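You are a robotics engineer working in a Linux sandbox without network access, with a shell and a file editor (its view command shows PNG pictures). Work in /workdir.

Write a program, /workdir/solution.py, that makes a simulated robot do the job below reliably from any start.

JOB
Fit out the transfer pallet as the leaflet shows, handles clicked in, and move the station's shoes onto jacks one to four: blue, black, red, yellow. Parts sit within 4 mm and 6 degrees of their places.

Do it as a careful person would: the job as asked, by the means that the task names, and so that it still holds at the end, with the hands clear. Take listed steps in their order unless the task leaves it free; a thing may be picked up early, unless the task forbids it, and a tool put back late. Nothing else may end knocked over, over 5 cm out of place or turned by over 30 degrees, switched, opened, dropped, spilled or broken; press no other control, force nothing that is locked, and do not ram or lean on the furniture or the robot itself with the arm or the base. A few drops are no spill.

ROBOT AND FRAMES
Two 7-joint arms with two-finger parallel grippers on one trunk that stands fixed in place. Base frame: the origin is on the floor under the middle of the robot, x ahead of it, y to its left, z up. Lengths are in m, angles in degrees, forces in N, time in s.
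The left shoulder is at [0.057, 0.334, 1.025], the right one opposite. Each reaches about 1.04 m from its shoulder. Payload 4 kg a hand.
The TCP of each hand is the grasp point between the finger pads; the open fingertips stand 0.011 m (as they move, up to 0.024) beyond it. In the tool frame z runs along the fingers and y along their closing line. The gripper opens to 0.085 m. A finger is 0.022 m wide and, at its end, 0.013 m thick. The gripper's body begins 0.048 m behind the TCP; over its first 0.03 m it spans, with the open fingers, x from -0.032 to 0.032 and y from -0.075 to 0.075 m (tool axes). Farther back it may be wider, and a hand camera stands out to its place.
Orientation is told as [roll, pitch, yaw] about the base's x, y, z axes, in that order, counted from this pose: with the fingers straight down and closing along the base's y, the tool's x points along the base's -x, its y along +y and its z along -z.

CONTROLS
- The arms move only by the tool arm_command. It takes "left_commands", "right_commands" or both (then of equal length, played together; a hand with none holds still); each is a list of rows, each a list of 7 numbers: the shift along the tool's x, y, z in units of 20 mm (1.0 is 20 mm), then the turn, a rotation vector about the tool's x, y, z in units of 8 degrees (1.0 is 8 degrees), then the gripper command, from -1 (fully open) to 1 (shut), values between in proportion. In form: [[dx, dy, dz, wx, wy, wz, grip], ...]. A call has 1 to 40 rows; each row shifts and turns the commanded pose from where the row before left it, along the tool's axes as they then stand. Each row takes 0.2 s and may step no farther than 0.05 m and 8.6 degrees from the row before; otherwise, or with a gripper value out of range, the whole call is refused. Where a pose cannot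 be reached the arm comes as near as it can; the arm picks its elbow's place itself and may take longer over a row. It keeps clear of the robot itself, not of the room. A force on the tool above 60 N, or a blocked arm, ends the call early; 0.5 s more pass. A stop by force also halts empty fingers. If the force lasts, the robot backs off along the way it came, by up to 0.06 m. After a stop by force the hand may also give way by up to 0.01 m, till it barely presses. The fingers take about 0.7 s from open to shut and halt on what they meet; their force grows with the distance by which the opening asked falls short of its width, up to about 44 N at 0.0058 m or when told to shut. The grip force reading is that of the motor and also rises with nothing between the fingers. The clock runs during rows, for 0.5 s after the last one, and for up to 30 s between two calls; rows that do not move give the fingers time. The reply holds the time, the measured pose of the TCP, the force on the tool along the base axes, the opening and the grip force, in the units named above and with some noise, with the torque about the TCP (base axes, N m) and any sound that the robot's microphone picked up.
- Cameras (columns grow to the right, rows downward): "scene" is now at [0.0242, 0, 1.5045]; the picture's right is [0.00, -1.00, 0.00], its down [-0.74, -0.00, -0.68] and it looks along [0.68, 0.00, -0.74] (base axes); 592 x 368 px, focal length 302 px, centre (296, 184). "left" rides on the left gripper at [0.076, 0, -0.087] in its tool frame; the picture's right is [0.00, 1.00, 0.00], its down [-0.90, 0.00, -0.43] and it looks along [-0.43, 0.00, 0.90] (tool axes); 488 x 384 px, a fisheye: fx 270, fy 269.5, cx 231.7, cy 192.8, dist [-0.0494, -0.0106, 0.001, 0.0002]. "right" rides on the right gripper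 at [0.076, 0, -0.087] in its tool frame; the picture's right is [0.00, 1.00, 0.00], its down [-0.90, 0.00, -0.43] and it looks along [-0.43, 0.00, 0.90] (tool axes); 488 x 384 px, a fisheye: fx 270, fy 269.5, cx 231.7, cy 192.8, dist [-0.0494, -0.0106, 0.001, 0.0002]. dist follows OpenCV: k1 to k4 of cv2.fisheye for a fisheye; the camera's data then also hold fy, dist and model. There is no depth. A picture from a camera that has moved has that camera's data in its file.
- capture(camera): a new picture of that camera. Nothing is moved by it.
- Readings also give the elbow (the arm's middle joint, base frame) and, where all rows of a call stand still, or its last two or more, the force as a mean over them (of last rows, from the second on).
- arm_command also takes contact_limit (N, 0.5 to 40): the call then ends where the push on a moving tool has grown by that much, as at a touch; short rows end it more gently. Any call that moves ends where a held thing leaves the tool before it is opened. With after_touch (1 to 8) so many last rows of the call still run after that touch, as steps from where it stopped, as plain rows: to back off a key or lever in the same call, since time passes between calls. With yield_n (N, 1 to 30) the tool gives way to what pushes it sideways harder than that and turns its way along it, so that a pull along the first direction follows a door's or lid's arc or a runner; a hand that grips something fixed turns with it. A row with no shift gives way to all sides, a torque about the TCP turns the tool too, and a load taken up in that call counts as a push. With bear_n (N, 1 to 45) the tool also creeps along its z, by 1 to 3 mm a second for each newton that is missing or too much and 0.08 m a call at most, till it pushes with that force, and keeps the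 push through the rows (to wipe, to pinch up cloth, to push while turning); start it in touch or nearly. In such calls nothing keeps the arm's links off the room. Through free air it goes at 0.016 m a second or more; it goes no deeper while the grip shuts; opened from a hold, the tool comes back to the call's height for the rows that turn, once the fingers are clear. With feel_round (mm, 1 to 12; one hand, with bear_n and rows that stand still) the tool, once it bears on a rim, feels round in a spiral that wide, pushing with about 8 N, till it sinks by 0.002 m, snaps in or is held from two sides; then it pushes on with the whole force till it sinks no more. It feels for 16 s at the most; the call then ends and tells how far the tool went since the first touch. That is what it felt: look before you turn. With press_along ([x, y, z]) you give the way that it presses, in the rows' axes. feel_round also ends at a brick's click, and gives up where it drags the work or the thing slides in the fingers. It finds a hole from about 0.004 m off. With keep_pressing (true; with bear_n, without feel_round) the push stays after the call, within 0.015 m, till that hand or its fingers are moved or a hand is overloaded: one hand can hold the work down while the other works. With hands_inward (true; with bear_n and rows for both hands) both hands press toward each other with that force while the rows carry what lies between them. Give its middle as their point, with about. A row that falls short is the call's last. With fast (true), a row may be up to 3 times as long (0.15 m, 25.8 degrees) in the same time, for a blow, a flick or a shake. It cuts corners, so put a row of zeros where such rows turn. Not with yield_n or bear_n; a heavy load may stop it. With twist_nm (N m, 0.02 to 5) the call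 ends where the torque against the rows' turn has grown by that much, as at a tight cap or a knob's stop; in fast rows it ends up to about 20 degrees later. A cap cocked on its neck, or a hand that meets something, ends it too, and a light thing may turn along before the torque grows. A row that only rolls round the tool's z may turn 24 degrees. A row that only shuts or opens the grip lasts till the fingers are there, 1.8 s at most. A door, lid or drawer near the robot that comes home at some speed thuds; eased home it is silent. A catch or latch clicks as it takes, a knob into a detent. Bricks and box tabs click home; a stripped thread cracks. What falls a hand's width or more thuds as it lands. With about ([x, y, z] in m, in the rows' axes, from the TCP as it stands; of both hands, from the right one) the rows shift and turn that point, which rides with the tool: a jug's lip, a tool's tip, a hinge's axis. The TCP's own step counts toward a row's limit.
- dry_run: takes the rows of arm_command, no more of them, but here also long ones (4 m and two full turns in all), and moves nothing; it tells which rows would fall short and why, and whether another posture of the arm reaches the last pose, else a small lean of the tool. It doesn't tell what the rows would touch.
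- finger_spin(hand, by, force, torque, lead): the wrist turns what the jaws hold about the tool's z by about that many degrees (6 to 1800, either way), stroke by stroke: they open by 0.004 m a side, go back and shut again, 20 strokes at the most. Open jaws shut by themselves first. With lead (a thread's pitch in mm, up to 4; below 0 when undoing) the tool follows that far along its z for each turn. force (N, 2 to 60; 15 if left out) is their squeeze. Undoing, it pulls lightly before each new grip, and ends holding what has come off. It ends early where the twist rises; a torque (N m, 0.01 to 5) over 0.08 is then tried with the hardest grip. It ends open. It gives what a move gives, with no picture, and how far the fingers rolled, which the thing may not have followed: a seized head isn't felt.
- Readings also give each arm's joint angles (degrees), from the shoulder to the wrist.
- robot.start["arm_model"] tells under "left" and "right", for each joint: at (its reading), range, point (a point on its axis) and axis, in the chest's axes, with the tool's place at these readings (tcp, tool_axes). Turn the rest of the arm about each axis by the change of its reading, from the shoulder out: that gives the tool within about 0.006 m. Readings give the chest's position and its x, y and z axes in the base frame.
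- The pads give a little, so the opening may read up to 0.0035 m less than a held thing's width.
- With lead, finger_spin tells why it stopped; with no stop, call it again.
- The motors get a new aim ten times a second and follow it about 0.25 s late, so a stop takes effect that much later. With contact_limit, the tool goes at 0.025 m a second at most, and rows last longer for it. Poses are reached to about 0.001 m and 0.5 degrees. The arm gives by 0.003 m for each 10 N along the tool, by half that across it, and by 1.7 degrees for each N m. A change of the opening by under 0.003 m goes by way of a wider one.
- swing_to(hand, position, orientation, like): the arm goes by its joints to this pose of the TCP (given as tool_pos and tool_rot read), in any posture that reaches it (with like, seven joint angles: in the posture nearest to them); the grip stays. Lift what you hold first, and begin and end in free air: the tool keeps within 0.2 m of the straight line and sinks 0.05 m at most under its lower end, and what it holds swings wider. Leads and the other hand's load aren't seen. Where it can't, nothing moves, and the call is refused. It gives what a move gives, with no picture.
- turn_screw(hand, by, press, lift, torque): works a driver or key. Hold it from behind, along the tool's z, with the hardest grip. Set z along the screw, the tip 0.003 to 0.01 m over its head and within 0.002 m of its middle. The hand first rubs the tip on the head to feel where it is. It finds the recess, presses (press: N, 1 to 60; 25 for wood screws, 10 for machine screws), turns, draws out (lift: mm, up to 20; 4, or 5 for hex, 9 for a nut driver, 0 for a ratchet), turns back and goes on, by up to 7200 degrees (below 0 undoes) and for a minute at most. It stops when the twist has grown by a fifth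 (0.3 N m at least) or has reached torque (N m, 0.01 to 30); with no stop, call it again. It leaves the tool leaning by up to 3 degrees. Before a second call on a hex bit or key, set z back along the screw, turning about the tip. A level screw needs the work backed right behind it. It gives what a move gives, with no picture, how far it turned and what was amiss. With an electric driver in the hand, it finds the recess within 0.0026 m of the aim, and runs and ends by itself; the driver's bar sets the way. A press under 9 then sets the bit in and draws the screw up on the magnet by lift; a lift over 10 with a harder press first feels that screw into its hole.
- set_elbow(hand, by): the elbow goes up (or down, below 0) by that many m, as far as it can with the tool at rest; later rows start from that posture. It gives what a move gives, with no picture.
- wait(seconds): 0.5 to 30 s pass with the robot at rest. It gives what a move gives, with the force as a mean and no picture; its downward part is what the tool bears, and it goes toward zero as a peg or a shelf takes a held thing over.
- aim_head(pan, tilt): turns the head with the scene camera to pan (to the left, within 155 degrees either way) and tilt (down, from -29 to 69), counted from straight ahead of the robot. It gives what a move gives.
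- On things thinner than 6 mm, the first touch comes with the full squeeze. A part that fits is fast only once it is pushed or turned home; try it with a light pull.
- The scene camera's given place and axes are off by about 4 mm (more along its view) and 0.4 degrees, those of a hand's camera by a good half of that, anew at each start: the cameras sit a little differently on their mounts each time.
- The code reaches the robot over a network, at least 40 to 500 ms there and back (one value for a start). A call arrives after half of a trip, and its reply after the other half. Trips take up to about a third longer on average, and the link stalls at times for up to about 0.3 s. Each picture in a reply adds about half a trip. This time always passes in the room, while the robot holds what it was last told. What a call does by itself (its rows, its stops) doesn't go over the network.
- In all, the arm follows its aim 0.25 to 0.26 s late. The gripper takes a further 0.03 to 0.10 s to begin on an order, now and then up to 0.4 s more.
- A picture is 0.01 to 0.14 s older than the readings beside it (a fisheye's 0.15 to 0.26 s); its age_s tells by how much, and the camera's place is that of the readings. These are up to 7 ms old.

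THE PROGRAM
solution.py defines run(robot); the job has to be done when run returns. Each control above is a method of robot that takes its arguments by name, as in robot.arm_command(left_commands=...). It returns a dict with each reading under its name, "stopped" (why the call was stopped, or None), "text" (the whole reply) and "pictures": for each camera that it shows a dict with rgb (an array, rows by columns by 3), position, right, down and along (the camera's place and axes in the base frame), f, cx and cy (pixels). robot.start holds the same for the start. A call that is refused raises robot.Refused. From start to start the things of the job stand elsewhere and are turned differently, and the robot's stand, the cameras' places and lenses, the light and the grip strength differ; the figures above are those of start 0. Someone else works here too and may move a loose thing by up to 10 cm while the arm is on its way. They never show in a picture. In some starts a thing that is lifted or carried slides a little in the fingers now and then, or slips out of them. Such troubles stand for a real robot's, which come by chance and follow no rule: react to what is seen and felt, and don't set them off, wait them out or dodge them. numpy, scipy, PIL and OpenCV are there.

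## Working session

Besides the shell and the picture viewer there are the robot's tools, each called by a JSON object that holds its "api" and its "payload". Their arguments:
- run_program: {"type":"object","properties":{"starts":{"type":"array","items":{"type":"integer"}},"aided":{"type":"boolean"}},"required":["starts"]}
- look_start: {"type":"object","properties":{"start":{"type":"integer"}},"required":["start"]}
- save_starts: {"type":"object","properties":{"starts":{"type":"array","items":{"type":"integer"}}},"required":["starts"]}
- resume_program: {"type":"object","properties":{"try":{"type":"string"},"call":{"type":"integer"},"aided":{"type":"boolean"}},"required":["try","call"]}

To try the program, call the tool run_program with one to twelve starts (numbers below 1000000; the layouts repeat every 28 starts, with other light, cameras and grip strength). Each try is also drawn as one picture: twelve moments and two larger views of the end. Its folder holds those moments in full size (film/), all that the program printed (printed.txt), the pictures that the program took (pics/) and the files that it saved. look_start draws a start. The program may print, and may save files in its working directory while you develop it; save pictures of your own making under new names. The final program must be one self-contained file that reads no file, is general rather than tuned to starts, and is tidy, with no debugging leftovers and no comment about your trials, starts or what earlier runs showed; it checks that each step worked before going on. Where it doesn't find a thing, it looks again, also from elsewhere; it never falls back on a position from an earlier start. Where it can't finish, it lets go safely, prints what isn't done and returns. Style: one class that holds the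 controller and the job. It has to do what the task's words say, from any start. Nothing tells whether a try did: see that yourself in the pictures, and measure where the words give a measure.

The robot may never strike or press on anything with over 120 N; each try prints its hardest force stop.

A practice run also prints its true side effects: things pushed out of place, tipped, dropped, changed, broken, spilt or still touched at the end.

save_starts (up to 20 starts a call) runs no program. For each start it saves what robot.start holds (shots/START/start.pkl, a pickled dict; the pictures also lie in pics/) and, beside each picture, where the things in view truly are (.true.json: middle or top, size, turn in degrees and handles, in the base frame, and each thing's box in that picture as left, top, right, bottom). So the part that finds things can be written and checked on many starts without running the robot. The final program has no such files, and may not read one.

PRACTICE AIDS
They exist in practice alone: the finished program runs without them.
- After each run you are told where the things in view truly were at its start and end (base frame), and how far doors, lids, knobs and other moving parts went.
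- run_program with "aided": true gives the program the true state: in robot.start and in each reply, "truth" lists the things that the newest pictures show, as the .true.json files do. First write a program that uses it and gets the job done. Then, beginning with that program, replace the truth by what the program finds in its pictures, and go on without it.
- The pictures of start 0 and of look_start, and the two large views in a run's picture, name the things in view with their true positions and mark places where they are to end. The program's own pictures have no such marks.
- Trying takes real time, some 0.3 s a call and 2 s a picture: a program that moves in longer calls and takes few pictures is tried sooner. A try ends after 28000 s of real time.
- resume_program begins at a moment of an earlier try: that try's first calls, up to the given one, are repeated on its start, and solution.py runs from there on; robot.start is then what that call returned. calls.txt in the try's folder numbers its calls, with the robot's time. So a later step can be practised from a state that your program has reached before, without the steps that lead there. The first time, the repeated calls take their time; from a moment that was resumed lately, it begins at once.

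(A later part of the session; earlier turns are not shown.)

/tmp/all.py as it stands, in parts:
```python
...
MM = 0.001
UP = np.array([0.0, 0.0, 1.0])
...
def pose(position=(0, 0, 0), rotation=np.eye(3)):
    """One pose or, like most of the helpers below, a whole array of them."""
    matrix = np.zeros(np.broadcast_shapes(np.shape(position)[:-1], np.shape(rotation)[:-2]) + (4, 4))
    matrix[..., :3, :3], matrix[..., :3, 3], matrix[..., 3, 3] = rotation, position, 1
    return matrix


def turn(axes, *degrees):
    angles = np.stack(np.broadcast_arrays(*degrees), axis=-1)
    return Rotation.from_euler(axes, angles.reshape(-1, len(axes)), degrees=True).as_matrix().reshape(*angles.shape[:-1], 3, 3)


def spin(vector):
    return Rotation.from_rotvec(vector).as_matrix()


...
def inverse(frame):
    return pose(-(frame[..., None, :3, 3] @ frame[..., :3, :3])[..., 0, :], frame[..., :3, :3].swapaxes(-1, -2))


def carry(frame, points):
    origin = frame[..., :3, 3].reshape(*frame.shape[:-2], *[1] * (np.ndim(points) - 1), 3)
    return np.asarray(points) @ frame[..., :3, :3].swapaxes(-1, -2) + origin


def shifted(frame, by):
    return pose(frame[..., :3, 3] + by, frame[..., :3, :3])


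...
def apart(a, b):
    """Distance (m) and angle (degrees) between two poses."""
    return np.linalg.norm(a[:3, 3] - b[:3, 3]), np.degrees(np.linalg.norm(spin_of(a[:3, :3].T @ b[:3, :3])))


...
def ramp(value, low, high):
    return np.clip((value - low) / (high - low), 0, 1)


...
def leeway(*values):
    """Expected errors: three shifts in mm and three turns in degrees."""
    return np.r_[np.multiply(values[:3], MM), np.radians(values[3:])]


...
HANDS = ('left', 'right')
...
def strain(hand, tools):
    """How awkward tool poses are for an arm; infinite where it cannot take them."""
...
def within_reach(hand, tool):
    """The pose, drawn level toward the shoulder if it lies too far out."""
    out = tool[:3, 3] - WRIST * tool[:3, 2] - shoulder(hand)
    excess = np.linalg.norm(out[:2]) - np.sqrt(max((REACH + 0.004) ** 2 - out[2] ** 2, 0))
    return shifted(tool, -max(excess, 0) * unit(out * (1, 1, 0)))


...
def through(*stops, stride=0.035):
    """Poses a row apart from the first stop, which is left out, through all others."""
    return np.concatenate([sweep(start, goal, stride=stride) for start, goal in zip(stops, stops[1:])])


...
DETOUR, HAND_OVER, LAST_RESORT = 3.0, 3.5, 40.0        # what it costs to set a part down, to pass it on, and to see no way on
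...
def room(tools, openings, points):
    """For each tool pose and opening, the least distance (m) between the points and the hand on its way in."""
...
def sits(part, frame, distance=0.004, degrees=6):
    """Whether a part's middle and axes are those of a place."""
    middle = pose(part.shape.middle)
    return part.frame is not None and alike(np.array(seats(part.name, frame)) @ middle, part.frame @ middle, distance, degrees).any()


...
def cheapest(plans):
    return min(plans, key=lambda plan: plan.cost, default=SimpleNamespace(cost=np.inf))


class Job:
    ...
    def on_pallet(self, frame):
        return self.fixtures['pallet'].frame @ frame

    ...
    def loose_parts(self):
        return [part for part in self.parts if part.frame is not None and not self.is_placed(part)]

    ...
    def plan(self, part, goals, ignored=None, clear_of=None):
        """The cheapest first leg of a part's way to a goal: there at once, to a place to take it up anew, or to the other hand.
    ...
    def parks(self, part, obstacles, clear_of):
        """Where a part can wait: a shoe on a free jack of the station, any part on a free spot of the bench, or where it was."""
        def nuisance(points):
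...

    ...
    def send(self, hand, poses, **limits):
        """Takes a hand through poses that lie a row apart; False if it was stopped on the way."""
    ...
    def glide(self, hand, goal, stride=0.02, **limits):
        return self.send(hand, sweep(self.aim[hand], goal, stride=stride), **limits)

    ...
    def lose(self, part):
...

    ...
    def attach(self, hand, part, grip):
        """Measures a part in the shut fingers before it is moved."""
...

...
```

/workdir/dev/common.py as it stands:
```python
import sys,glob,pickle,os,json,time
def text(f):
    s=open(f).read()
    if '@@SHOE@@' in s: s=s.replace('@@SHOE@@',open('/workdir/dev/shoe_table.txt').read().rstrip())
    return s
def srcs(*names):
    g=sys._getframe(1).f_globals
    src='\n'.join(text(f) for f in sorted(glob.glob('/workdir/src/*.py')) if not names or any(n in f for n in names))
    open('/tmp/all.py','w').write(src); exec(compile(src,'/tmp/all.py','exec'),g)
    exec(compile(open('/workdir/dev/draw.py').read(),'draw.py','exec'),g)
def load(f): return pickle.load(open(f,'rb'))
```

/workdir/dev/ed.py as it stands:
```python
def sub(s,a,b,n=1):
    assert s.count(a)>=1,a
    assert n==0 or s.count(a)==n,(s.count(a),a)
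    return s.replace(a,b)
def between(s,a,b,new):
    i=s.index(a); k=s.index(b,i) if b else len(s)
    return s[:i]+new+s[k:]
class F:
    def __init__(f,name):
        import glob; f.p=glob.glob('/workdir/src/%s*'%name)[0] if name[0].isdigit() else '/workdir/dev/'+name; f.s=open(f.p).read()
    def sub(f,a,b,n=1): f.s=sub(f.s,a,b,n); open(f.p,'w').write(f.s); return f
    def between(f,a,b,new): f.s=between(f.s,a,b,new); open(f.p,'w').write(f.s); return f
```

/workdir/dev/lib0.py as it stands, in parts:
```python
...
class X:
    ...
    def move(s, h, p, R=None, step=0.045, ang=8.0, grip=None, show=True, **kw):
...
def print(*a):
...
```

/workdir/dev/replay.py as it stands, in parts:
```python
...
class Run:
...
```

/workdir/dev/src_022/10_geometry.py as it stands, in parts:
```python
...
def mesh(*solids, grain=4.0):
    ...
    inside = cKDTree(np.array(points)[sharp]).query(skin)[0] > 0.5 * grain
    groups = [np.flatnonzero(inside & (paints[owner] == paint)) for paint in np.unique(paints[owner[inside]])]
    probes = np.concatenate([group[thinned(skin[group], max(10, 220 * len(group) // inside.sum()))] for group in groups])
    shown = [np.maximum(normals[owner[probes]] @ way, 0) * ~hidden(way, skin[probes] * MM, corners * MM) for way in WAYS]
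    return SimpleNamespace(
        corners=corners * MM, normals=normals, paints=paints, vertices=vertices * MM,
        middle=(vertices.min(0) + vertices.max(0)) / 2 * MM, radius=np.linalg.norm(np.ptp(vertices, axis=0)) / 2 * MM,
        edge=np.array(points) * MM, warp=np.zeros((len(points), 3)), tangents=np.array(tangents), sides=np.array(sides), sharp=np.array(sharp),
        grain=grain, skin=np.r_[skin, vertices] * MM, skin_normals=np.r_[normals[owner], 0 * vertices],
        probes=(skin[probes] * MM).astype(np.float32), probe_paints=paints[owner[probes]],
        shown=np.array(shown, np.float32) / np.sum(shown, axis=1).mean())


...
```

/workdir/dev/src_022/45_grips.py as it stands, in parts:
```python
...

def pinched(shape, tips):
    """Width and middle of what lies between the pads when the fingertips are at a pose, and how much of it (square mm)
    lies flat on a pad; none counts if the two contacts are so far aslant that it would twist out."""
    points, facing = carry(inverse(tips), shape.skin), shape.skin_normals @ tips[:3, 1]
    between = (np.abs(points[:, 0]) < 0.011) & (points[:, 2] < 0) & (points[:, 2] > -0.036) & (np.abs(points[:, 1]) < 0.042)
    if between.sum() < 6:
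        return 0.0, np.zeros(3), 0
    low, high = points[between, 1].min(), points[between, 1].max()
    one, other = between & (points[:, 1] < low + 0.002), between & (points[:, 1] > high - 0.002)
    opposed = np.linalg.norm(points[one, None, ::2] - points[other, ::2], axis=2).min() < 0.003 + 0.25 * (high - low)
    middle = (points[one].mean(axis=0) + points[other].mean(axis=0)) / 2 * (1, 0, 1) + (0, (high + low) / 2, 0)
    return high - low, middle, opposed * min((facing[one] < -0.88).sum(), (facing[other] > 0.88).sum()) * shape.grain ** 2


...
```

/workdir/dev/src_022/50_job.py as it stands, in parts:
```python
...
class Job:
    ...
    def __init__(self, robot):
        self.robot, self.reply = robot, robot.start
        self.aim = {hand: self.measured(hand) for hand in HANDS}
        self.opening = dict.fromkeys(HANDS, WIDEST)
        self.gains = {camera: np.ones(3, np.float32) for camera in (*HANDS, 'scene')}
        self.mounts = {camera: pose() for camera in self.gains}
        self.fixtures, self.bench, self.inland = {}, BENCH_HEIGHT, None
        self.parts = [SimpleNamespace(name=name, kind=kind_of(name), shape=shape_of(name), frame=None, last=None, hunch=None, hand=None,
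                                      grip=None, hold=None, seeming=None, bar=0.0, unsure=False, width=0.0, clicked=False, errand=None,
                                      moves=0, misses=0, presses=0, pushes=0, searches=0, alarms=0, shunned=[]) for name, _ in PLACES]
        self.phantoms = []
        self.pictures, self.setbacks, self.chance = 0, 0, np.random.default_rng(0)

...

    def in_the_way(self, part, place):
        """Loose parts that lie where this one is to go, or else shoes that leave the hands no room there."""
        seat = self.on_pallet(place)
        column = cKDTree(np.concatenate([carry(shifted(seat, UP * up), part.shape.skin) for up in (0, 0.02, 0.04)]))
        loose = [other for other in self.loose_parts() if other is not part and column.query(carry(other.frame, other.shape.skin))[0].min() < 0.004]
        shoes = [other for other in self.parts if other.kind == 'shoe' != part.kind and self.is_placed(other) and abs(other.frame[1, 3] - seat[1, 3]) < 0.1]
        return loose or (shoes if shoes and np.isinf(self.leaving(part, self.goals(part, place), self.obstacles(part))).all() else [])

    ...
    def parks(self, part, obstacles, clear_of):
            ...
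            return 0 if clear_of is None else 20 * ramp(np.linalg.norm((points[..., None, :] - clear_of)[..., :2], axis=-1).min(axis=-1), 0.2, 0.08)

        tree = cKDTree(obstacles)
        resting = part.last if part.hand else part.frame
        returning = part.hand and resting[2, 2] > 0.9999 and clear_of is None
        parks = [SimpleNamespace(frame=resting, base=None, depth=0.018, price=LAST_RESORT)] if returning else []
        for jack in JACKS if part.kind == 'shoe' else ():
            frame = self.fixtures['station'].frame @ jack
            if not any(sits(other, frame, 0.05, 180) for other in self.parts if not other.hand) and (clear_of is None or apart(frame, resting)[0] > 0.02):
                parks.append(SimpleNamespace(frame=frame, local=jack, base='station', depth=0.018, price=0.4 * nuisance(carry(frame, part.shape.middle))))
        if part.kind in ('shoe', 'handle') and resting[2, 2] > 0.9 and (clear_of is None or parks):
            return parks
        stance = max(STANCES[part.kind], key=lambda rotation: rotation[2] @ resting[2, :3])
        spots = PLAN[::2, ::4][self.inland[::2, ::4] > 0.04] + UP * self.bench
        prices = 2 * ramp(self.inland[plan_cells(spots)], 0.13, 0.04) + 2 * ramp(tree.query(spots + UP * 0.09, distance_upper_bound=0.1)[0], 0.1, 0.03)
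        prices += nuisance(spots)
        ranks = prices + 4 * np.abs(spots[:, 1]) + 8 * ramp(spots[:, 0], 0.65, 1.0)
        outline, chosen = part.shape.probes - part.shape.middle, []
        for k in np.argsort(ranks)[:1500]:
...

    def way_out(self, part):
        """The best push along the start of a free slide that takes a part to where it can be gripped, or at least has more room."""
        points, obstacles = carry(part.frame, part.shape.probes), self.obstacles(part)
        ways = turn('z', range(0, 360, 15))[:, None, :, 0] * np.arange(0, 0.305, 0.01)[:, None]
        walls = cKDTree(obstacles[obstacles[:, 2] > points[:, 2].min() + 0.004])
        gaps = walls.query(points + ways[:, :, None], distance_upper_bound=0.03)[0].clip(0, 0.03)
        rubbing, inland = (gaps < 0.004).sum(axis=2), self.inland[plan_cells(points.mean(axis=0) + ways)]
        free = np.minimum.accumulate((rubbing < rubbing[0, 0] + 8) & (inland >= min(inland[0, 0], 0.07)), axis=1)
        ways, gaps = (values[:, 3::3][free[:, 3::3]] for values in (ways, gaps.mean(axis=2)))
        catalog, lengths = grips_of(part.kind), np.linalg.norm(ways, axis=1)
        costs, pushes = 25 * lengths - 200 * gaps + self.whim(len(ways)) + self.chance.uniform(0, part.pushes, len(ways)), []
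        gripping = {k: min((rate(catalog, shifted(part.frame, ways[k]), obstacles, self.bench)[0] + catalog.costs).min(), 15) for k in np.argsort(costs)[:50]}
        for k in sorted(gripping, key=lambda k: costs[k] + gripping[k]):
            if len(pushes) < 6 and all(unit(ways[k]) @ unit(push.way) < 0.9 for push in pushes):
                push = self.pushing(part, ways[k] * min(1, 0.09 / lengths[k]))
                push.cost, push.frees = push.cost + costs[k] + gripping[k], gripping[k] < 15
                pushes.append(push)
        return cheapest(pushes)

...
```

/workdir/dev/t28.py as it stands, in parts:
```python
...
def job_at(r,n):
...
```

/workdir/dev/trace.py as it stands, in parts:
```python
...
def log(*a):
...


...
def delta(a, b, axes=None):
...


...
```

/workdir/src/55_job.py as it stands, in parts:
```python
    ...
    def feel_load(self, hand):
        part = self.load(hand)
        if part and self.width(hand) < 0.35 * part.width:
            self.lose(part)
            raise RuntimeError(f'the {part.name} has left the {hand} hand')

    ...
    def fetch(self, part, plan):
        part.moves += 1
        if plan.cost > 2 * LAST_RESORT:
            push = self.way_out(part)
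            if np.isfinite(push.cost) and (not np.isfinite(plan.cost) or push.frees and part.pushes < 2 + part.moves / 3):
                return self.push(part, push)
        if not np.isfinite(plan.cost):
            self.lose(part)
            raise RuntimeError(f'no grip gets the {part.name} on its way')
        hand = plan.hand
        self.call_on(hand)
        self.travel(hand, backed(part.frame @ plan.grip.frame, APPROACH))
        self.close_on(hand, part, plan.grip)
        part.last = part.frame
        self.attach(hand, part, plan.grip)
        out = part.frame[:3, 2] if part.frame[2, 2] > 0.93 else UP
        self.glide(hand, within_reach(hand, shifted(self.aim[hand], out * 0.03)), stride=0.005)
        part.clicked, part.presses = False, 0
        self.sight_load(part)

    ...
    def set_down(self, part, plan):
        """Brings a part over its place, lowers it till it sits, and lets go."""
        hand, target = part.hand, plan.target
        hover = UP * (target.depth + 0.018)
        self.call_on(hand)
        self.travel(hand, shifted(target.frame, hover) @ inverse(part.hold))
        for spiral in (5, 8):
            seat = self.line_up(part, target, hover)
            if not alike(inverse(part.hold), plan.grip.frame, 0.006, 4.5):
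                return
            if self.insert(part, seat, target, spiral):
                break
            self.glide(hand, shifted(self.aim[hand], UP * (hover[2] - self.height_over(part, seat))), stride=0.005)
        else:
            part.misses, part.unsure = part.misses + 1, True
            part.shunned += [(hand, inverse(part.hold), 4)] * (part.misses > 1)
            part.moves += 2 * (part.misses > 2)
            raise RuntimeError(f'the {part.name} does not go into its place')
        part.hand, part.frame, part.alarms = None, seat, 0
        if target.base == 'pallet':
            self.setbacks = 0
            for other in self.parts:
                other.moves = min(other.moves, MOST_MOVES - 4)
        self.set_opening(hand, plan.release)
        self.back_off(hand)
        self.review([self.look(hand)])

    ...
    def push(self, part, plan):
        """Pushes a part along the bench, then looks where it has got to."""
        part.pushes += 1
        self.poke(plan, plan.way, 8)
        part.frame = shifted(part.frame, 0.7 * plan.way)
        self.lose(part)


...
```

```bash
cd /workdir/dev; python3 - <<'E'
from ed import *
f=F('45')
f.sub('''def pinched(shape, tips):''','''def intrusion(shape, frames, points):
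    """For each pose of a part, how deep (m) the deepest of some points lies in it."""
    local = carry(inverse(frames), points)
    boxed = (np.abs(local - shape.middle) < np.ptp(shape.vertices, axis=0) / 2).all(axis=-1)
    nearest, depths = shape.tree.query(local[boxed])[1], np.zeros(boxed.shape)
    depths[boxed] = ((shape.skin[nearest] - local[boxed]) * shape.skin_normals[nearest]).sum(axis=1)
    return depths.max(axis=-1, initial=0)


def pinched(shape, tips):''')
F('10').sub("skin_normals=np.r_[normals[owner], 0 * vertices],","skin_normals=np.r_[normals[owner], 0 * vertices], tree=cKDTree(skin * MM),")
f=F('50')
f.sub('''    def way_out(self, part):''','''    def way_up(self, part):
        """Poses that lift a part: along its axis if it stands, else by way of a small slide and turn that keep it and the hand from catching."""
        tool, middle, best = self.aim[part.hand], carry(part.frame, part.shape.middle), cheapest([])
        if part.frame[2, 2] > 0.93:
            return [shifted(tool, 0.03 * part.frame[:3, 2])]
        obstacles = self.obstacles(part)
        obstacles = obstacles[np.linalg.norm((obstacles - middle)[:, :2], axis=1) < 0.2]
        slides = [np.zeros(3), *(length * way for length in (0.01, 0.02, 0.035, 0.05) for way in turn('z', range(0, 360, 30))[..., 0])]
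        moves = [(40 * np.linalg.norm(slide) + abs(yaw) / 15, slide + UP * rise, yaw)
                 for slide, rise, yaw in product(slides, (0.03, 0.015, 0.005), (0, 10, -10, 25, -25))]
        for effort, shift, yaw in sorted(moves, key=lambda move: move[0]):
            if effort + 0.5 < best.cost:
                freed = pose(middle + shift, turn('z', yaw)) @ pose(-middle) @ tool
                tools = through(tool, freed, shifted(freed, UP * 0.1), stride=0.006)
                snags = ramp(intrusion(part.shape, tools @ part.hold, obstacles), 0.001, 0.005) + (room(tools, [part.width] * len(tools), obstacles) == 0)
                best = cheapest([best, SimpleNamespace(cost=effort + snags.sum() + 20 * np.isinf(strain(part.hand, freed)), tool=freed)])
        return [best.tool, shifted(best.tool, UP * 0.02)]

    def way_out(self, part):''')
f.sub('''    def in_the_way(self, part, place):
        """Loose parts that lie where this one is to go, or else shoes that leave the hands no room there."""
        seat = self.on_pallet(place)
        column = cKDTree(np.concatenate([carry(shifted(seat, UP * up), part.shape.skin) for up in (0, 0.02, 0.04)]))
        loose = [other for other in self.loose_parts() if other is not part and column.query(carry(other.frame, other.shape.skin))[0].min() < 0.004]
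''','''    def covering(self, part, seat):
        """Loose parts that a part would meet on its way down into a pose."""
        column = cKDTree(np.concatenate([carry(shifted(seat, UP * up), part.shape.skin) for up in (0, 0.02, 0.04)]))
        return [other for other in self.loose_parts() if other is not part
                and column.query(carry(other.frame, other.shape.skin), distance_upper_bound=0.01)[0].min() < 0.004]

    def in_the_way(self, part, place):
        """Loose parts that lie where this one is to go, or else shoes that leave the hands no room there."""
        seat = self.on_pallet(place)
        loose = self.covering(part, seat)
''')
f.sub('''            if not any(sits(other, frame, 0.05, 180) for other in self.parts if not other.hand) and (clear_of is None or apart(frame, resting)[0] > 0.02):
                parks.append(SimpleNamespace(frame=frame, local=jack, base='station', depth=0.018, price=0.4 * nuisance(carry(frame, part.shape.middle))))
''','''            there, here = (nuisance(carry(spot, part.shape.middle)) for spot in (frame, resting))
            if (part.hand or not sits(part, frame)) and not self.covering(part, frame) and (clear_of is None or there < max(here - 2, 1)):
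                parks.append(SimpleNamespace(frame=frame, local=jack, base='station', depth=0.018, price=0.4 * there))
''')
f.sub("moves=0, misses=0, presses=0,","moves=0, misses=0, slips=0, presses=0,")
f=F('55')
f.sub('''        out = part.frame[:3, 2] if part.frame[2, 2] > 0.93 else UP
        self.glide(hand, within_reach(hand, shifted(self.aim[hand], out * 0.03)), stride=0.005)
''','''        self.send(hand, through(self.aim[hand], *(within_reach(hand, tool) for tool in self.way_up(part)), stride=0.005))
''')
f.sub('''            self.lose(part)
            raise RuntimeError(f'the {part.name} has left the {hand} hand')''','''            part.slips += 1
            part.shunned.append((hand, part.grip, 1.5 * (part.last[2, 2] < 0.9999)))
            self.lose(part)
            raise RuntimeError(f'the {part.name} has left the {hand} hand')''')
f.sub('''        if plan.cost > 2 * LAST_RESORT:
            push = self.way_out(part)
            if np.isfinite(push.cost) and (not np.isfinite(plan.cost) or push.frees and part.pushes < 2 + part.moves / 3):
                return self.push(part, push)
''','''        if plan.cost > 2 * LAST_RESORT or part.slips > 2 and part.frame[2, 2] < 0.93:
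            push = self.way_out(part)
            if np.isfinite(push.cost) and (not np.isfinite(plan.cost) or push.frees and part.pushes < 2 + part.moves / 3):
                return self.push(part, push)
''')
f.sub("        part.hand, part.frame, part.alarms = None, seat, 0\n","        part.hand, part.frame, part.alarms, part.slips = None, seat, 0, 0\n")
f.sub("        part.pushes += 1\n","        part.pushes, part.slips = part.pushes + 1, min(part.slips, 1)\n")
E
cat > t60.py <<'E'
"""t60.py prefix: way_up for lying fetches"""
from t28 import *
import re
for d in sorted(glob.glob('/workdir/runs/%s*'%sys.argv[1])):
    if not os.path.exists(d+'/looks.pkl'): continue
    r=Run(d); L=open(d+'/log.txt').read()
    for m in re.finditer(r'#(\d+) t\d+ fetch (\w+) \[.*\n(?:[^#].*\n)*?  *#(\d+) attach.*width (\S+).*\n((?:.*\n){0,12})',L):
        n=int(m[3]); j=job_at(r,int(m[1]))
        if n not in r.tracks: continue
        f=r.tracks[n][5]
        if f[2,2]>0.93: continue
        hand=r.looks[n][2]; p=min([p for p in j.parts if p.name==m[2] and p.frame is not None],key=lambda p:apart(p.frame,f)[0])
        j.aim=r.looks[n][5]; p.frame,p.hand,p.width=f,hand,float(m[4])/1000+0.001; p.hold=inverse(j.aim[hand])@f
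        T=time.time(); w=j.way_up(p); T=time.time()-T; ob=j.obstacles(p)
        def snag(v):
            t=through(j.aim[hand],v,shifted(v,UP*0.1),stride=0.006); return '%.1f+%d'%(ramp(intrusion(p.shape,t@p.hold,ob),.001,.005).sum(),(room(t,[p.width]*len(t),ob)==0).sum())
        nxt=m[5].split('fetch')[0].split('hand_over')[0]+m[5][:600]
        print(d[-3:],m[1],m[2],'up',snag(shifted(j.aim[hand],UP*0.03)),'->',delta(f@pose(p.shape.middle),w[0]@p.hold@pose(p.shape.middle)).round()[[0,1,2,5]]+0,snag(w[0]),'%.0fs'%T,'U'*('UNSURE' in m[5][:330]),'LEFT'*('has left' in m[5] and 'INJECT' not in m[5]),flush=True)
E
python3 t60.py 02
```

```text
141 322 post up 0.0+0 -> [ 0.  0. 30.  0.] 0.0+0 1s  
141 527 rest up 0.0+0 -> [ 0.  0. 30.  0.] 0.0+0 0s  
141 694 red up 0.0+0 -> [ 0.  0. 30.  0.] 0.0+0 0s  
141 996 yellow up 0.0+7 -> [-5.  9.  5.  0.] 0.0+0 1s  LEFT
142 531 red up 0.0+0 -> [ 0.  0. 30.  0.] 0.0+0 0s  
143 165 handle up 0.0+0 -> [ 0.  0. 30.  0.] 0.0+0 0s  
143 216 handle up 0.0+0 -> [ 0.  0. 30.  0.] 0.0+0 0s  
143 292 handle up 0.0+0 -> [ 0.  0. 30.  0.] 0.0+0 0s  
143 344 handle up 0.0+0 -> [ 0.  0. 30.  0.] 0.0+0 0s  
143 395 handle up 0.0+0 -> [ 0.  0. 30.  0.] 0.0+0 0s  
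143 448 handle up 0.0+0 -> [ 0.  0. 30.  0.] 0.0+0 0s  
143 499 handle up 0.0+0 -> [ 0.  0. 30.  0.] 0.0+0 0s  
143 551 handle up 0.0+0 -> [ 0.  0. 30.  0.] 0.0+0 0s  
143 601 handle up 0.0+0 -> [ 0.  0. 30.  0.] 0.0+0 0s  LEFT
143 660 handle up 0.0+0 -> [ 0.  0. 30.  0.] 0.0+0 0s  
143 711 handle up 0.0+0 -> [ 0.  0. 30.  0.] 0.0+0 0s  
143 763 handle up 0.0+0 -> [ 0.  0. 30.  0.] 0.0+0 0s  
143 814 handle up 0.0+0 -> [ 0.  0. 30.  0.] 0.0+0 0s  
143 865 handle up 0.0+0 -> [ 0.  0. 30.  0.] 0.0+0 0s  
143 916 handle up 0.0+0 -> [ 0.  0. 30.  0.] 0.0+0 0s  
143 966 handle up 0.0+0 -> [ 0.  0. 30.  0.] 0.0+0 0s  
143 1017 handle up 0.0+0 -> [ 0.  0. 30.  0.] 0.0+0 0s  
143 1068 handle up 0.0+0 -> [ 0.  0. 30.  0.] 0.0+0 0s  
144 519 red up 0.0+0 -> [ 0.  0. 30.  0.] 0.0+0 0s  
144 722 red up 0.9+0 -> [ 0.  0. 15.  0.] 0.7+0 0s  
144 969 handle up 0.0+0 -> [ 0.  0. 30.  0.] 0.0+0 0s  
144 1019 handle up 0.0+0 -> [ 0.  0. 30.  0.] 0.0+0 0s  
146 103 handle up 0.1+0 -> [ 0.  0. 30.  0.] 0.1+0 0s U 
147 104 handle up 0.0+0 -> [ 0.  0. 30.  0.] 0.0+0 0s  
147 271 handle up 0.0+0 -> [ 0.  0. 30.  0.] 0.0+0 0s  
147 324 handle up 0.0+0 -> [ 0.  0. 30.  0.] 0.0+0 0s  
147 373 handle up 0.0+0 -> [ 0.  0. 30.  0.] 0.0+0 0s  
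147 431 handle up 0.0+0 -> [ 0.  0. 30.  0.] 0.0+0 0s  
147 551 post up 0.0+0 -> [ 0.  0. 30.  0.] 0.0+0 0s  
147 614 post up 0.0+0 -> [ 0.  0. 30.  0.] 0.0+0 0s  LEFT
147 747 post up 1.5+0 -> [0. 0. 5. 0.] 1.3+0 2s  
150 82 handle up 0.0+0 -> [ 0.  0. 30.  0.] 0.0+0 0s  
150 503 red up 0.0+0 -> [ 0.  0. 30.  0.] 0.0+0 0s  
153 613 red up 0.0+0 -> [ 0.  0. 30.  0.] 0.0+0 0s U LEFT
153 714 red up 0.4+0 -> [ 0.  0. 30.  0.] 0.4+0 0s  
155 442 post up 0.0+0 -> [ 0.  0. 30.  0.] 0.0+0 0s  LEFT
155 479 post up 0.6+0 -> [ 0.  0. 15.  0.] 0.4+0 0s  
155 524 post up 0.0+0 -> [ 0.  0. 30.  0.] 0.0+0 0s  
155 869 blue up 19.8+0 -> [ 10.   0.  30. -25.] 5.6+1 32s U LEFT
155 943 handle up 1.2+0 -> [0. 0. 5. 0.] 0.9+0 1s  
155 1054 blue up 18.9+0 -> [  0. -10.  30. -25.] 11.7+0 31s  LEFT
155 1147 blue up 18.4+0 -> [ 10. -17.  30. -25.] 12.8+0 31s U LEFT
158 343 post up 0.0+0 -> [ 0.  0. 30.  0.] 0.0+0 0s  
158 807 yellow up 0.9+0 -> [ 0.  0. 15.  0.] 0.6+0 0s  
158 890 blue up 13.7+0 -> [35.  0. 30. 10.] 0.2+0 18s U 
158 1070 black up 0.1+0 -> [ 0.  0. 30.  0.] 0.1+0 0s  
163 282 handle up 0.2+0 -> [ 0.  0. 30.  0.] 0.2+0 0s  
163 446 post up 0.0+0 -> [ 0.  0. 30.  0.] 0.0+0 0s  
164 472 blue up 0.0+0 -> [ 0.  0. 30.  0.] 0.0+0 0s U 
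164 1095 red up 2.4+0 -> [-10.   0.  15.  10.] 0.7+0 5s  
165 573 black up 0.0+0 -> [ 0.  0. 30.  0.] 0.0+0 0s U 
166 422 red up 5.9+0 -> [ 0. 10. 30.  0.] 0.0+0 0s  LEFT
166 623 red up 9.4+0 -> [-35.   0.  30.   0.] 4.2+0 18s U 
166 703 red up 2.3+0 -> [10.  0. 30.  0.] 0.0+0 0s U 
166 812 yellow up 2.3+0 -> [ 0. 10. 30.  0.] 0.3+0 0s  
181 387 red up 0.0+0 -> [ 0.  0. 30. 10.] 0.0+0 0s  
181 489 red up 0.0+0 -> [ 0.  0. 30.  0.] 0.0+0 0s U 
```

```bash
cd /workdir/dev; python3 - <<'E'
from ed import *
f=F('50')
f.between("    def way_up(self, part):","    def way_out(self, part):",'''    def way_up(self, part):
        """Poses that lift a part: along its axis if it stands, else in four legs that are bent till neither it nor the hand catches on anything."""
        tool, points = self.aim[part.hand], carry(part.frame, part.shape.probes)
        obstacles, middle = self.obstacles(part), points.mean(axis=0)
        obstacles = obstacles[(np.linalg.norm((obstacles - middle)[:, :2], axis=1) < 0.2) & (obstacles[:, 2] > points[:, 2].min() - 0.003)]
        close = obstacles[np.linalg.norm((obstacles - middle)[:, :2], axis=1) < part.shape.radius + 0.04]
        shares = (np.arange(1, 25)[:, None] / 6 - np.arange(4)).clip(0, 1)
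        straight = np.c_[np.outer((0.01, 0.03, 0.035, 0.035), UP), np.zeros((4, 3))]

        def lifted(bends):
            steps = shares @ (straight + bends)
            return pose(middle + steps[:, :3], spin(steps[:, 3:])) @ pose(-middle) @ tool

        def cost(bends):
            tools = lifted(bends)
            snags = (intrusion(part.shape, tools @ part.hold, close) / 0.003 - 0.3).clip(0) + ramp(room(tools, [part.width] * 24, obstacles), 0.002, 0)
            return snags.sum() + 0.3 * np.isinf(strain(part.hand, tools)).sum() + ((bends / leeway(30, 30, 30, 25, 25, 25)) ** 2).sum()

        bends = np.zeros((4, 6))
        if part.frame[2, 2] > 0.93 or cost(bends) < 1.5:
            return [shifted(tool, 0.03 * (part.frame[:3, 2] if part.frame[2, 2] > 0.93 else UP))]
        for scale in np.geomspace(1, 0.15, 25):
            changes = self.chance.normal(size=(24, 4, 6)) * scale * leeway(20, 20, 0, 12, 12, 15) * (self.chance.random((24, 4, 6)) < 0.25)
            bends = min([bends, *(bends + changes)], key=cost)
        return lifted(bends)[5::6]

''')
f=F('t60.py')
f.between("        def snag(v):","        nxt=",'''        def snag(*v):
            t=through(j.aim[hand],*v,shifted(v[-1],UP*0.07),stride=0.006); d=intrusion(p.shape,t@p.hold,ob); return '%.1f(max %.0f)+%d'%(ramp(d,.001,.005).sum(),d.max()*1000,(room(t,[p.width]*len(t),ob)==0).sum())
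        if len(w)==1: continue
''')
f.sub("delta(f@pose(p.shape.middle),w[0]@p.hold@pose(p.shape.middle)).round()[[0,1,2,5]]+0,snag(w[0])","[delta(f@pose(p.shape.middle),x@p.hold@pose(p.shape.middle)).round().astype(int).tolist() for x in w],snag(*w)")
E
python3 t60.py 02 | sed 's/, / /g'
```

```text
141 996 yellow up 0.0(max 0)+7 -> [[-4 0 10 -1 0 -1] [-11 1 40 -3 0 -4] [-10 1 75 -5 1 -2] [-9 -1 110 -7 1 -4]] 0.0(max 0)+0 17s  LEFT
147 747 post up 1.5(max 6)+0 -> [[-2 -3 11 -19 -2 5] [-2 -5 40 -16 -4 10] [-4 -1 75 -12 -8 10] [-4 -1 110 -8 -11 11]] 2.6(max 8)+0 6s  
150 82 handle up 0.0(max 1)+0 -> [[-6 -9 10 -4 7 1] [-3 -6 39 -3 9 3] [-3 -7 74 -4 11 1] [-3 -6 109 -9 11 0]] 0.0(max 1)+0 4s  
155 869 blue up 17.7(max 22)+0 -> [[12 -8 4 9 -27 -17] [22 -6 35 20 -7 -17] [15 -8 70 19 -4 -21] [13 -11 106 18 0 -19]] 6.0(max 10)+0 18s U LEFT
155 943 handle up 1.2(max 4)+0 -> [[-8 -7 12 0 -12 0] [-12 -12 42 1 -10 0] [-16 -12 77 3 -9 -1] [-18 -13 112 2 -8 2]] 0.5(max 3)+0 7s  
155 1054 blue up 16.9(max 21)+0 -> [[12 -4 14 -7 18 -1] [16 -1 48 -26 23 8] [27 -26 85 -30 32 6] [20 -34 117 -20 25 4]] 5.4(max 5)+0 17s  LEFT
155 1147 blue up 16.8(max 21)+0 -> [[0 7 15 -18 15 -3] [6 9 48 -26 24 -3] [6 -7 90 -63 13 -12] [28 -15 125 -67 8 -12]] 6.5(max 7)+0 14s U LEFT
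158 890 blue up 13.7(max 16)+0 -> [[11 0 10 -1 -3 2] [16 -5 40 -3 -9 2] [27 -8 75 -1 -13 -1] [25 -6 110 -5 -13 -1]] 0.0(max 1)+0 20s U 
163 446 post up 0.0(max 0)+0 -> [[0 1 10 -2 -3 0] [3 2 40 -2 -3 0] [5 1 75 -6 -2 0] [5 1 110 -5 -6 1]] 0.0(max 0)+0 6s  
164 1095 red up 2.4(max 4)+0 -> [[-5 2 9 -14 0 -3] [-7 -6 39 -12 1 -5] [-8 -5 75 -10 5 2] [-6 -1 110 -8 2 0]] 0.1(max 1)+0 13s  
166 422 red up 5.9(max 7)+0 -> [[0 5 10 -2 -5 -1] [1 7 39 -1 -8 -2] [-1 7 75 -2 -6 -1] [-3 5 110 -1 -7 -4]] 0.0(max 1)+0 5s  LEFT
166 623 red up 9.5(max 15)+0 -> [[-29 -18 10 10 10 6] [-22 -17 40 6 9 8] [-28 -3 75 4 1 15] [-34 -4 111 4 -2 14]] 5.3(max 13)+0 7s U 
166 703 red up 2.3(max 4)+0 -> [[-2 -3 9 -6 0 2] [-5 -3 39 -7 -2 2] [-3 -1 73 -7 -1 3] [-1 -1 108 -8 3 2]] 0.0(max 0)+0 6s U 
166 812 yellow up 2.3(max 4)+0 -> [[0 4 10 2 1 5] [-7 4 40 1 1 3] [-9 5 75 2 2 3] [-9 8 110 3 2 3]] 0.0(max 0)+0 8s  
181 387 red up 0.0(max 0)+0 -> [[4 3 12 6 -10 9] [5 4 43 4 -13 10] [0 10 78 3 -13 8] [1 9 113 3 -12 9]] 0.0(max 0)+0 3s  
```

```bash
cd /workdir/dev; python3 - <<'E'
from ed import *
f=F('50')
f.between("    def way_up(self, part):","    def way_out(self, part):",'''    def way_up(self, part):
        """Poses that lift a part: along its axis if it stands, else in four legs that are bent till neither it nor the hand catches on anything."""
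        tool, body, points = self.aim[part.hand], self.body(part.hand), carry(part.frame, part.shape.probes)
        obstacles, middle, floor = self.obstacles(part), points.mean(axis=0), carry(tool, body)[:, 2].min()
        obstacles = obstacles[(np.linalg.norm((obstacles - middle)[:, :2], axis=1) < 0.2) & (obstacles[:, 2] > floor - 0.003)]
        close = obstacles[np.linalg.norm((obstacles - middle)[:, :2], axis=1) < part.shape.radius + 0.04]
        legs = np.c_[np.outer((0.01, 0.03, 0.035, 0.035), UP), np.zeros((4, 3))]

        def lifted(bends):
            steps = (np.arange(1, 25)[:, None] / 6 - np.arange(4)).clip(0, 1) @ (legs + bends)
            return pose(middle + steps[:, :3], spin(steps[:, 3:])) @ pose(-middle) @ tool

        def snags(tools):
            depths = np.r_[intrusion(part.shape, tools @ part.hold, close), floor - carry(tools[:12], body)[..., 2].min(axis=1)]
            return (depths / 0.003 - 0.3).clip(0).sum() + ramp(room(tools, [part.width] * len(tools), obstacles), 0.002, 0).sum()

        def cost(bends):
            tools = lifted(bends)
            return snags(tools) + 0.3 * np.isinf(strain(part.hand, tools)).sum() + ((bends / leeway(30, 30, 30, 25, 25, 25)) ** 2).sum()

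        bends, standing = np.zeros((4, 6)), part.frame[2, 2] > 0.93
        if standing or snags(lifted(bends)) < 2:
            return [shifted(tool, 0.03 * (part.frame[:3, 2] if standing else UP))]
        for scale in np.geomspace(1, 0.15, 25):
            changes = self.chance.normal(size=(24, 4, 6)) * scale * leeway(20, 20, 0, 12, 12, 15) * (self.chance.random((24, 4, 6)) < 0.25)
            bends = min([bends, *(bends + changes)], key=cost)
        return lifted(bends)[5::6]

''')
f=F('t60.py')
f.sub("T=time.time(); w=","j.reply={h+'_gripper_width':p.width for h in HANDS}; T=time.time(); w=")
E
python3 t60.py 02 | sed 's/, / /g'
```

```text
141 996 yellow up 0.0(max 0)+7 -> [[-4 0 10 -1 0 -1] [-11 1 40 -3 0 -4] [-10 1 75 -5 1 -2] [-9 -1 110 -7 1 -4]] 0.0(max 0)+0 18s  LEFT
147 747 post up 1.5(max 6)+0 -> [[-2 -3 11 -19 -2 5] [-2 -5 40 -16 -4 10] [-4 -1 75 -12 -8 10] [-4 -1 110 -8 -11 11]] 2.6(max 8)+0 6s  
155 869 blue up 17.7(max 22)+0 -> [[-1 2 8 3 -8 -22] [13 1 40 1 1 -17] [19 -12 76 -3 1 -21] [12 -19 113 0 19 -27]] 5.9(max 9)+0 16s U LEFT
155 943 handle up 1.2(max 4)+0 -> [[-8 -13 12 4 -8 0] [-13 -10 42 1 -12 0] [-14 -6 77 0 -12 1] [-16 -10 113 3 -12 2]] 1.2(max 4)+0 7s  
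155 1054 blue up 16.9(max 21)+0 -> [[11 -4 13 -7 12 4] [11 0 48 -28 18 7] [16 -26 83 -28 15 2] [9 -32 115 -16 10 -7]] 6.1(max 7)+0 15s  LEFT
155 1147 blue up 16.8(max 21)+0 -> [[-1 5 13 -10 10 -3] [11 6 48 -27 27 -4] [7 -7 87 -46 17 -5] [6 -15 124 -54 26 -6]] 3.4(max 6)+0 13s U LEFT
158 890 blue up 13.7(max 16)+0 -> [[11 0 10 -1 -3 2] [16 -5 40 -3 -9 2] [27 -8 75 -1 -13 -1] [25 -6 110 -5 -13 -1]] 0.0(max 1)+0 20s U 
164 1095 red up 2.4(max 4)+0 -> [[-5 2 9 -14 0 -3] [-7 -6 39 -12 1 -5] [-8 -5 75 -10 5 2] [-6 -1 110 -8 2 0]] 0.1(max 1)+0 13s  
166 422 red up 5.9(max 7)+0 -> [[0 5 10 -2 -5 -1] [1 7 39 -1 -8 -2] [-1 7 75 -2 -6 -1] [-3 5 110 -1 -7 -4]] 0.0(max 1)+0 6s  LEFT
166 623 red up 9.5(max 15)+0 -> [[-29 -18 10 10 10 6] [-22 -17 40 6 9 8] [-28 -3 75 4 1 15] [-34 -4 111 4 -2 14]] 5.3(max 13)+0 8s U 
166 703 red up 2.3(max 4)+0 -> [[-2 -3 9 -6 0 2] [-5 -3 39 -7 -2 2] [-3 -1 73 -7 -1 3] [-1 -1 108 -8 3 2]] 0.0(max 0)+0 7s U 
166 812 yellow up 2.3(max 4)+0 -> [[0 4 10 2 1 5] [-7 4 40 1 1 3] [-9 5 75 2 2 3] [-9 8 110 3 2 3]] 0.0(max 0)+0 8s  
```

```bash
cd /workdir && ls && wc -l src/*.py && cat dev/build.py && ls runs | tail -20
```

```text
dev
pics
runs
shots
solution.py
src
start0
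view
   203 src/10_geometry.py
   143 src/20_models.py
   291 src/30_vision.py
   158 src/35_find.py
   109 src/40_arm.py
   165 src/45_grips.py
   373 src/50_job.py
   650 src/55_job.py
  2092 total
"""build.py            final file
build.py trace [resume=runs/X/stateNNNN.z] [stop=N]"""
import sys,glob,base64; sys.path.insert(0,'/workdir/dev')
from common import text
src='\n'.join(text(f) for f in sorted(glob.glob('/workdir/src/*.py')))
for a in sys.argv[1:]:
    if a.startswith('resume='): src=src.replace('RESUME = None','RESUME = %r'%base64.b64encode(open(a[7:],'rb').read()).decode())
    elif a.startswith('states='):
        import cv2,os
        S=[(cv2.resize(cv2.imread(os.path.dirname(f)+'/pics/000_scene.png')[...,::-1],(12,8),interpolation=cv2.INTER_AREA).tolist(),int(os.path.dirname(f).split('start')[1]),base64.b64encode(open(f,'rb').read()).decode())
           for k in a[7:].split(',') for f in [sorted(glob.glob('/workdir/runs/%s/state*.z'%k))[0]]]
        src=src.replace('STATES = None','STATES = %r'%S)
    elif a.startswith('drop='): src=src.replace('DROP = 0','DROP = '+a[5:])
    elif a.startswith('stop='): src=src.replace('STOP_AFTER = None','STOP_AFTER = '+a[5:])
    else: src+='\n'+text('/workdir/dev/%s.py'%a)
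compile(src,'solution.py','exec')
open('/workdir/solution.py','w').write(src)
019_start118
019_start125
019_start128
020_start141
020_start142
020_start143
020_start144
020_start146
020_start147
020_start150
020_start153
021_start153
022_start155
022_start157
022_start158
022_start163
022_start164
022_start165
022_start166
022_start181
```

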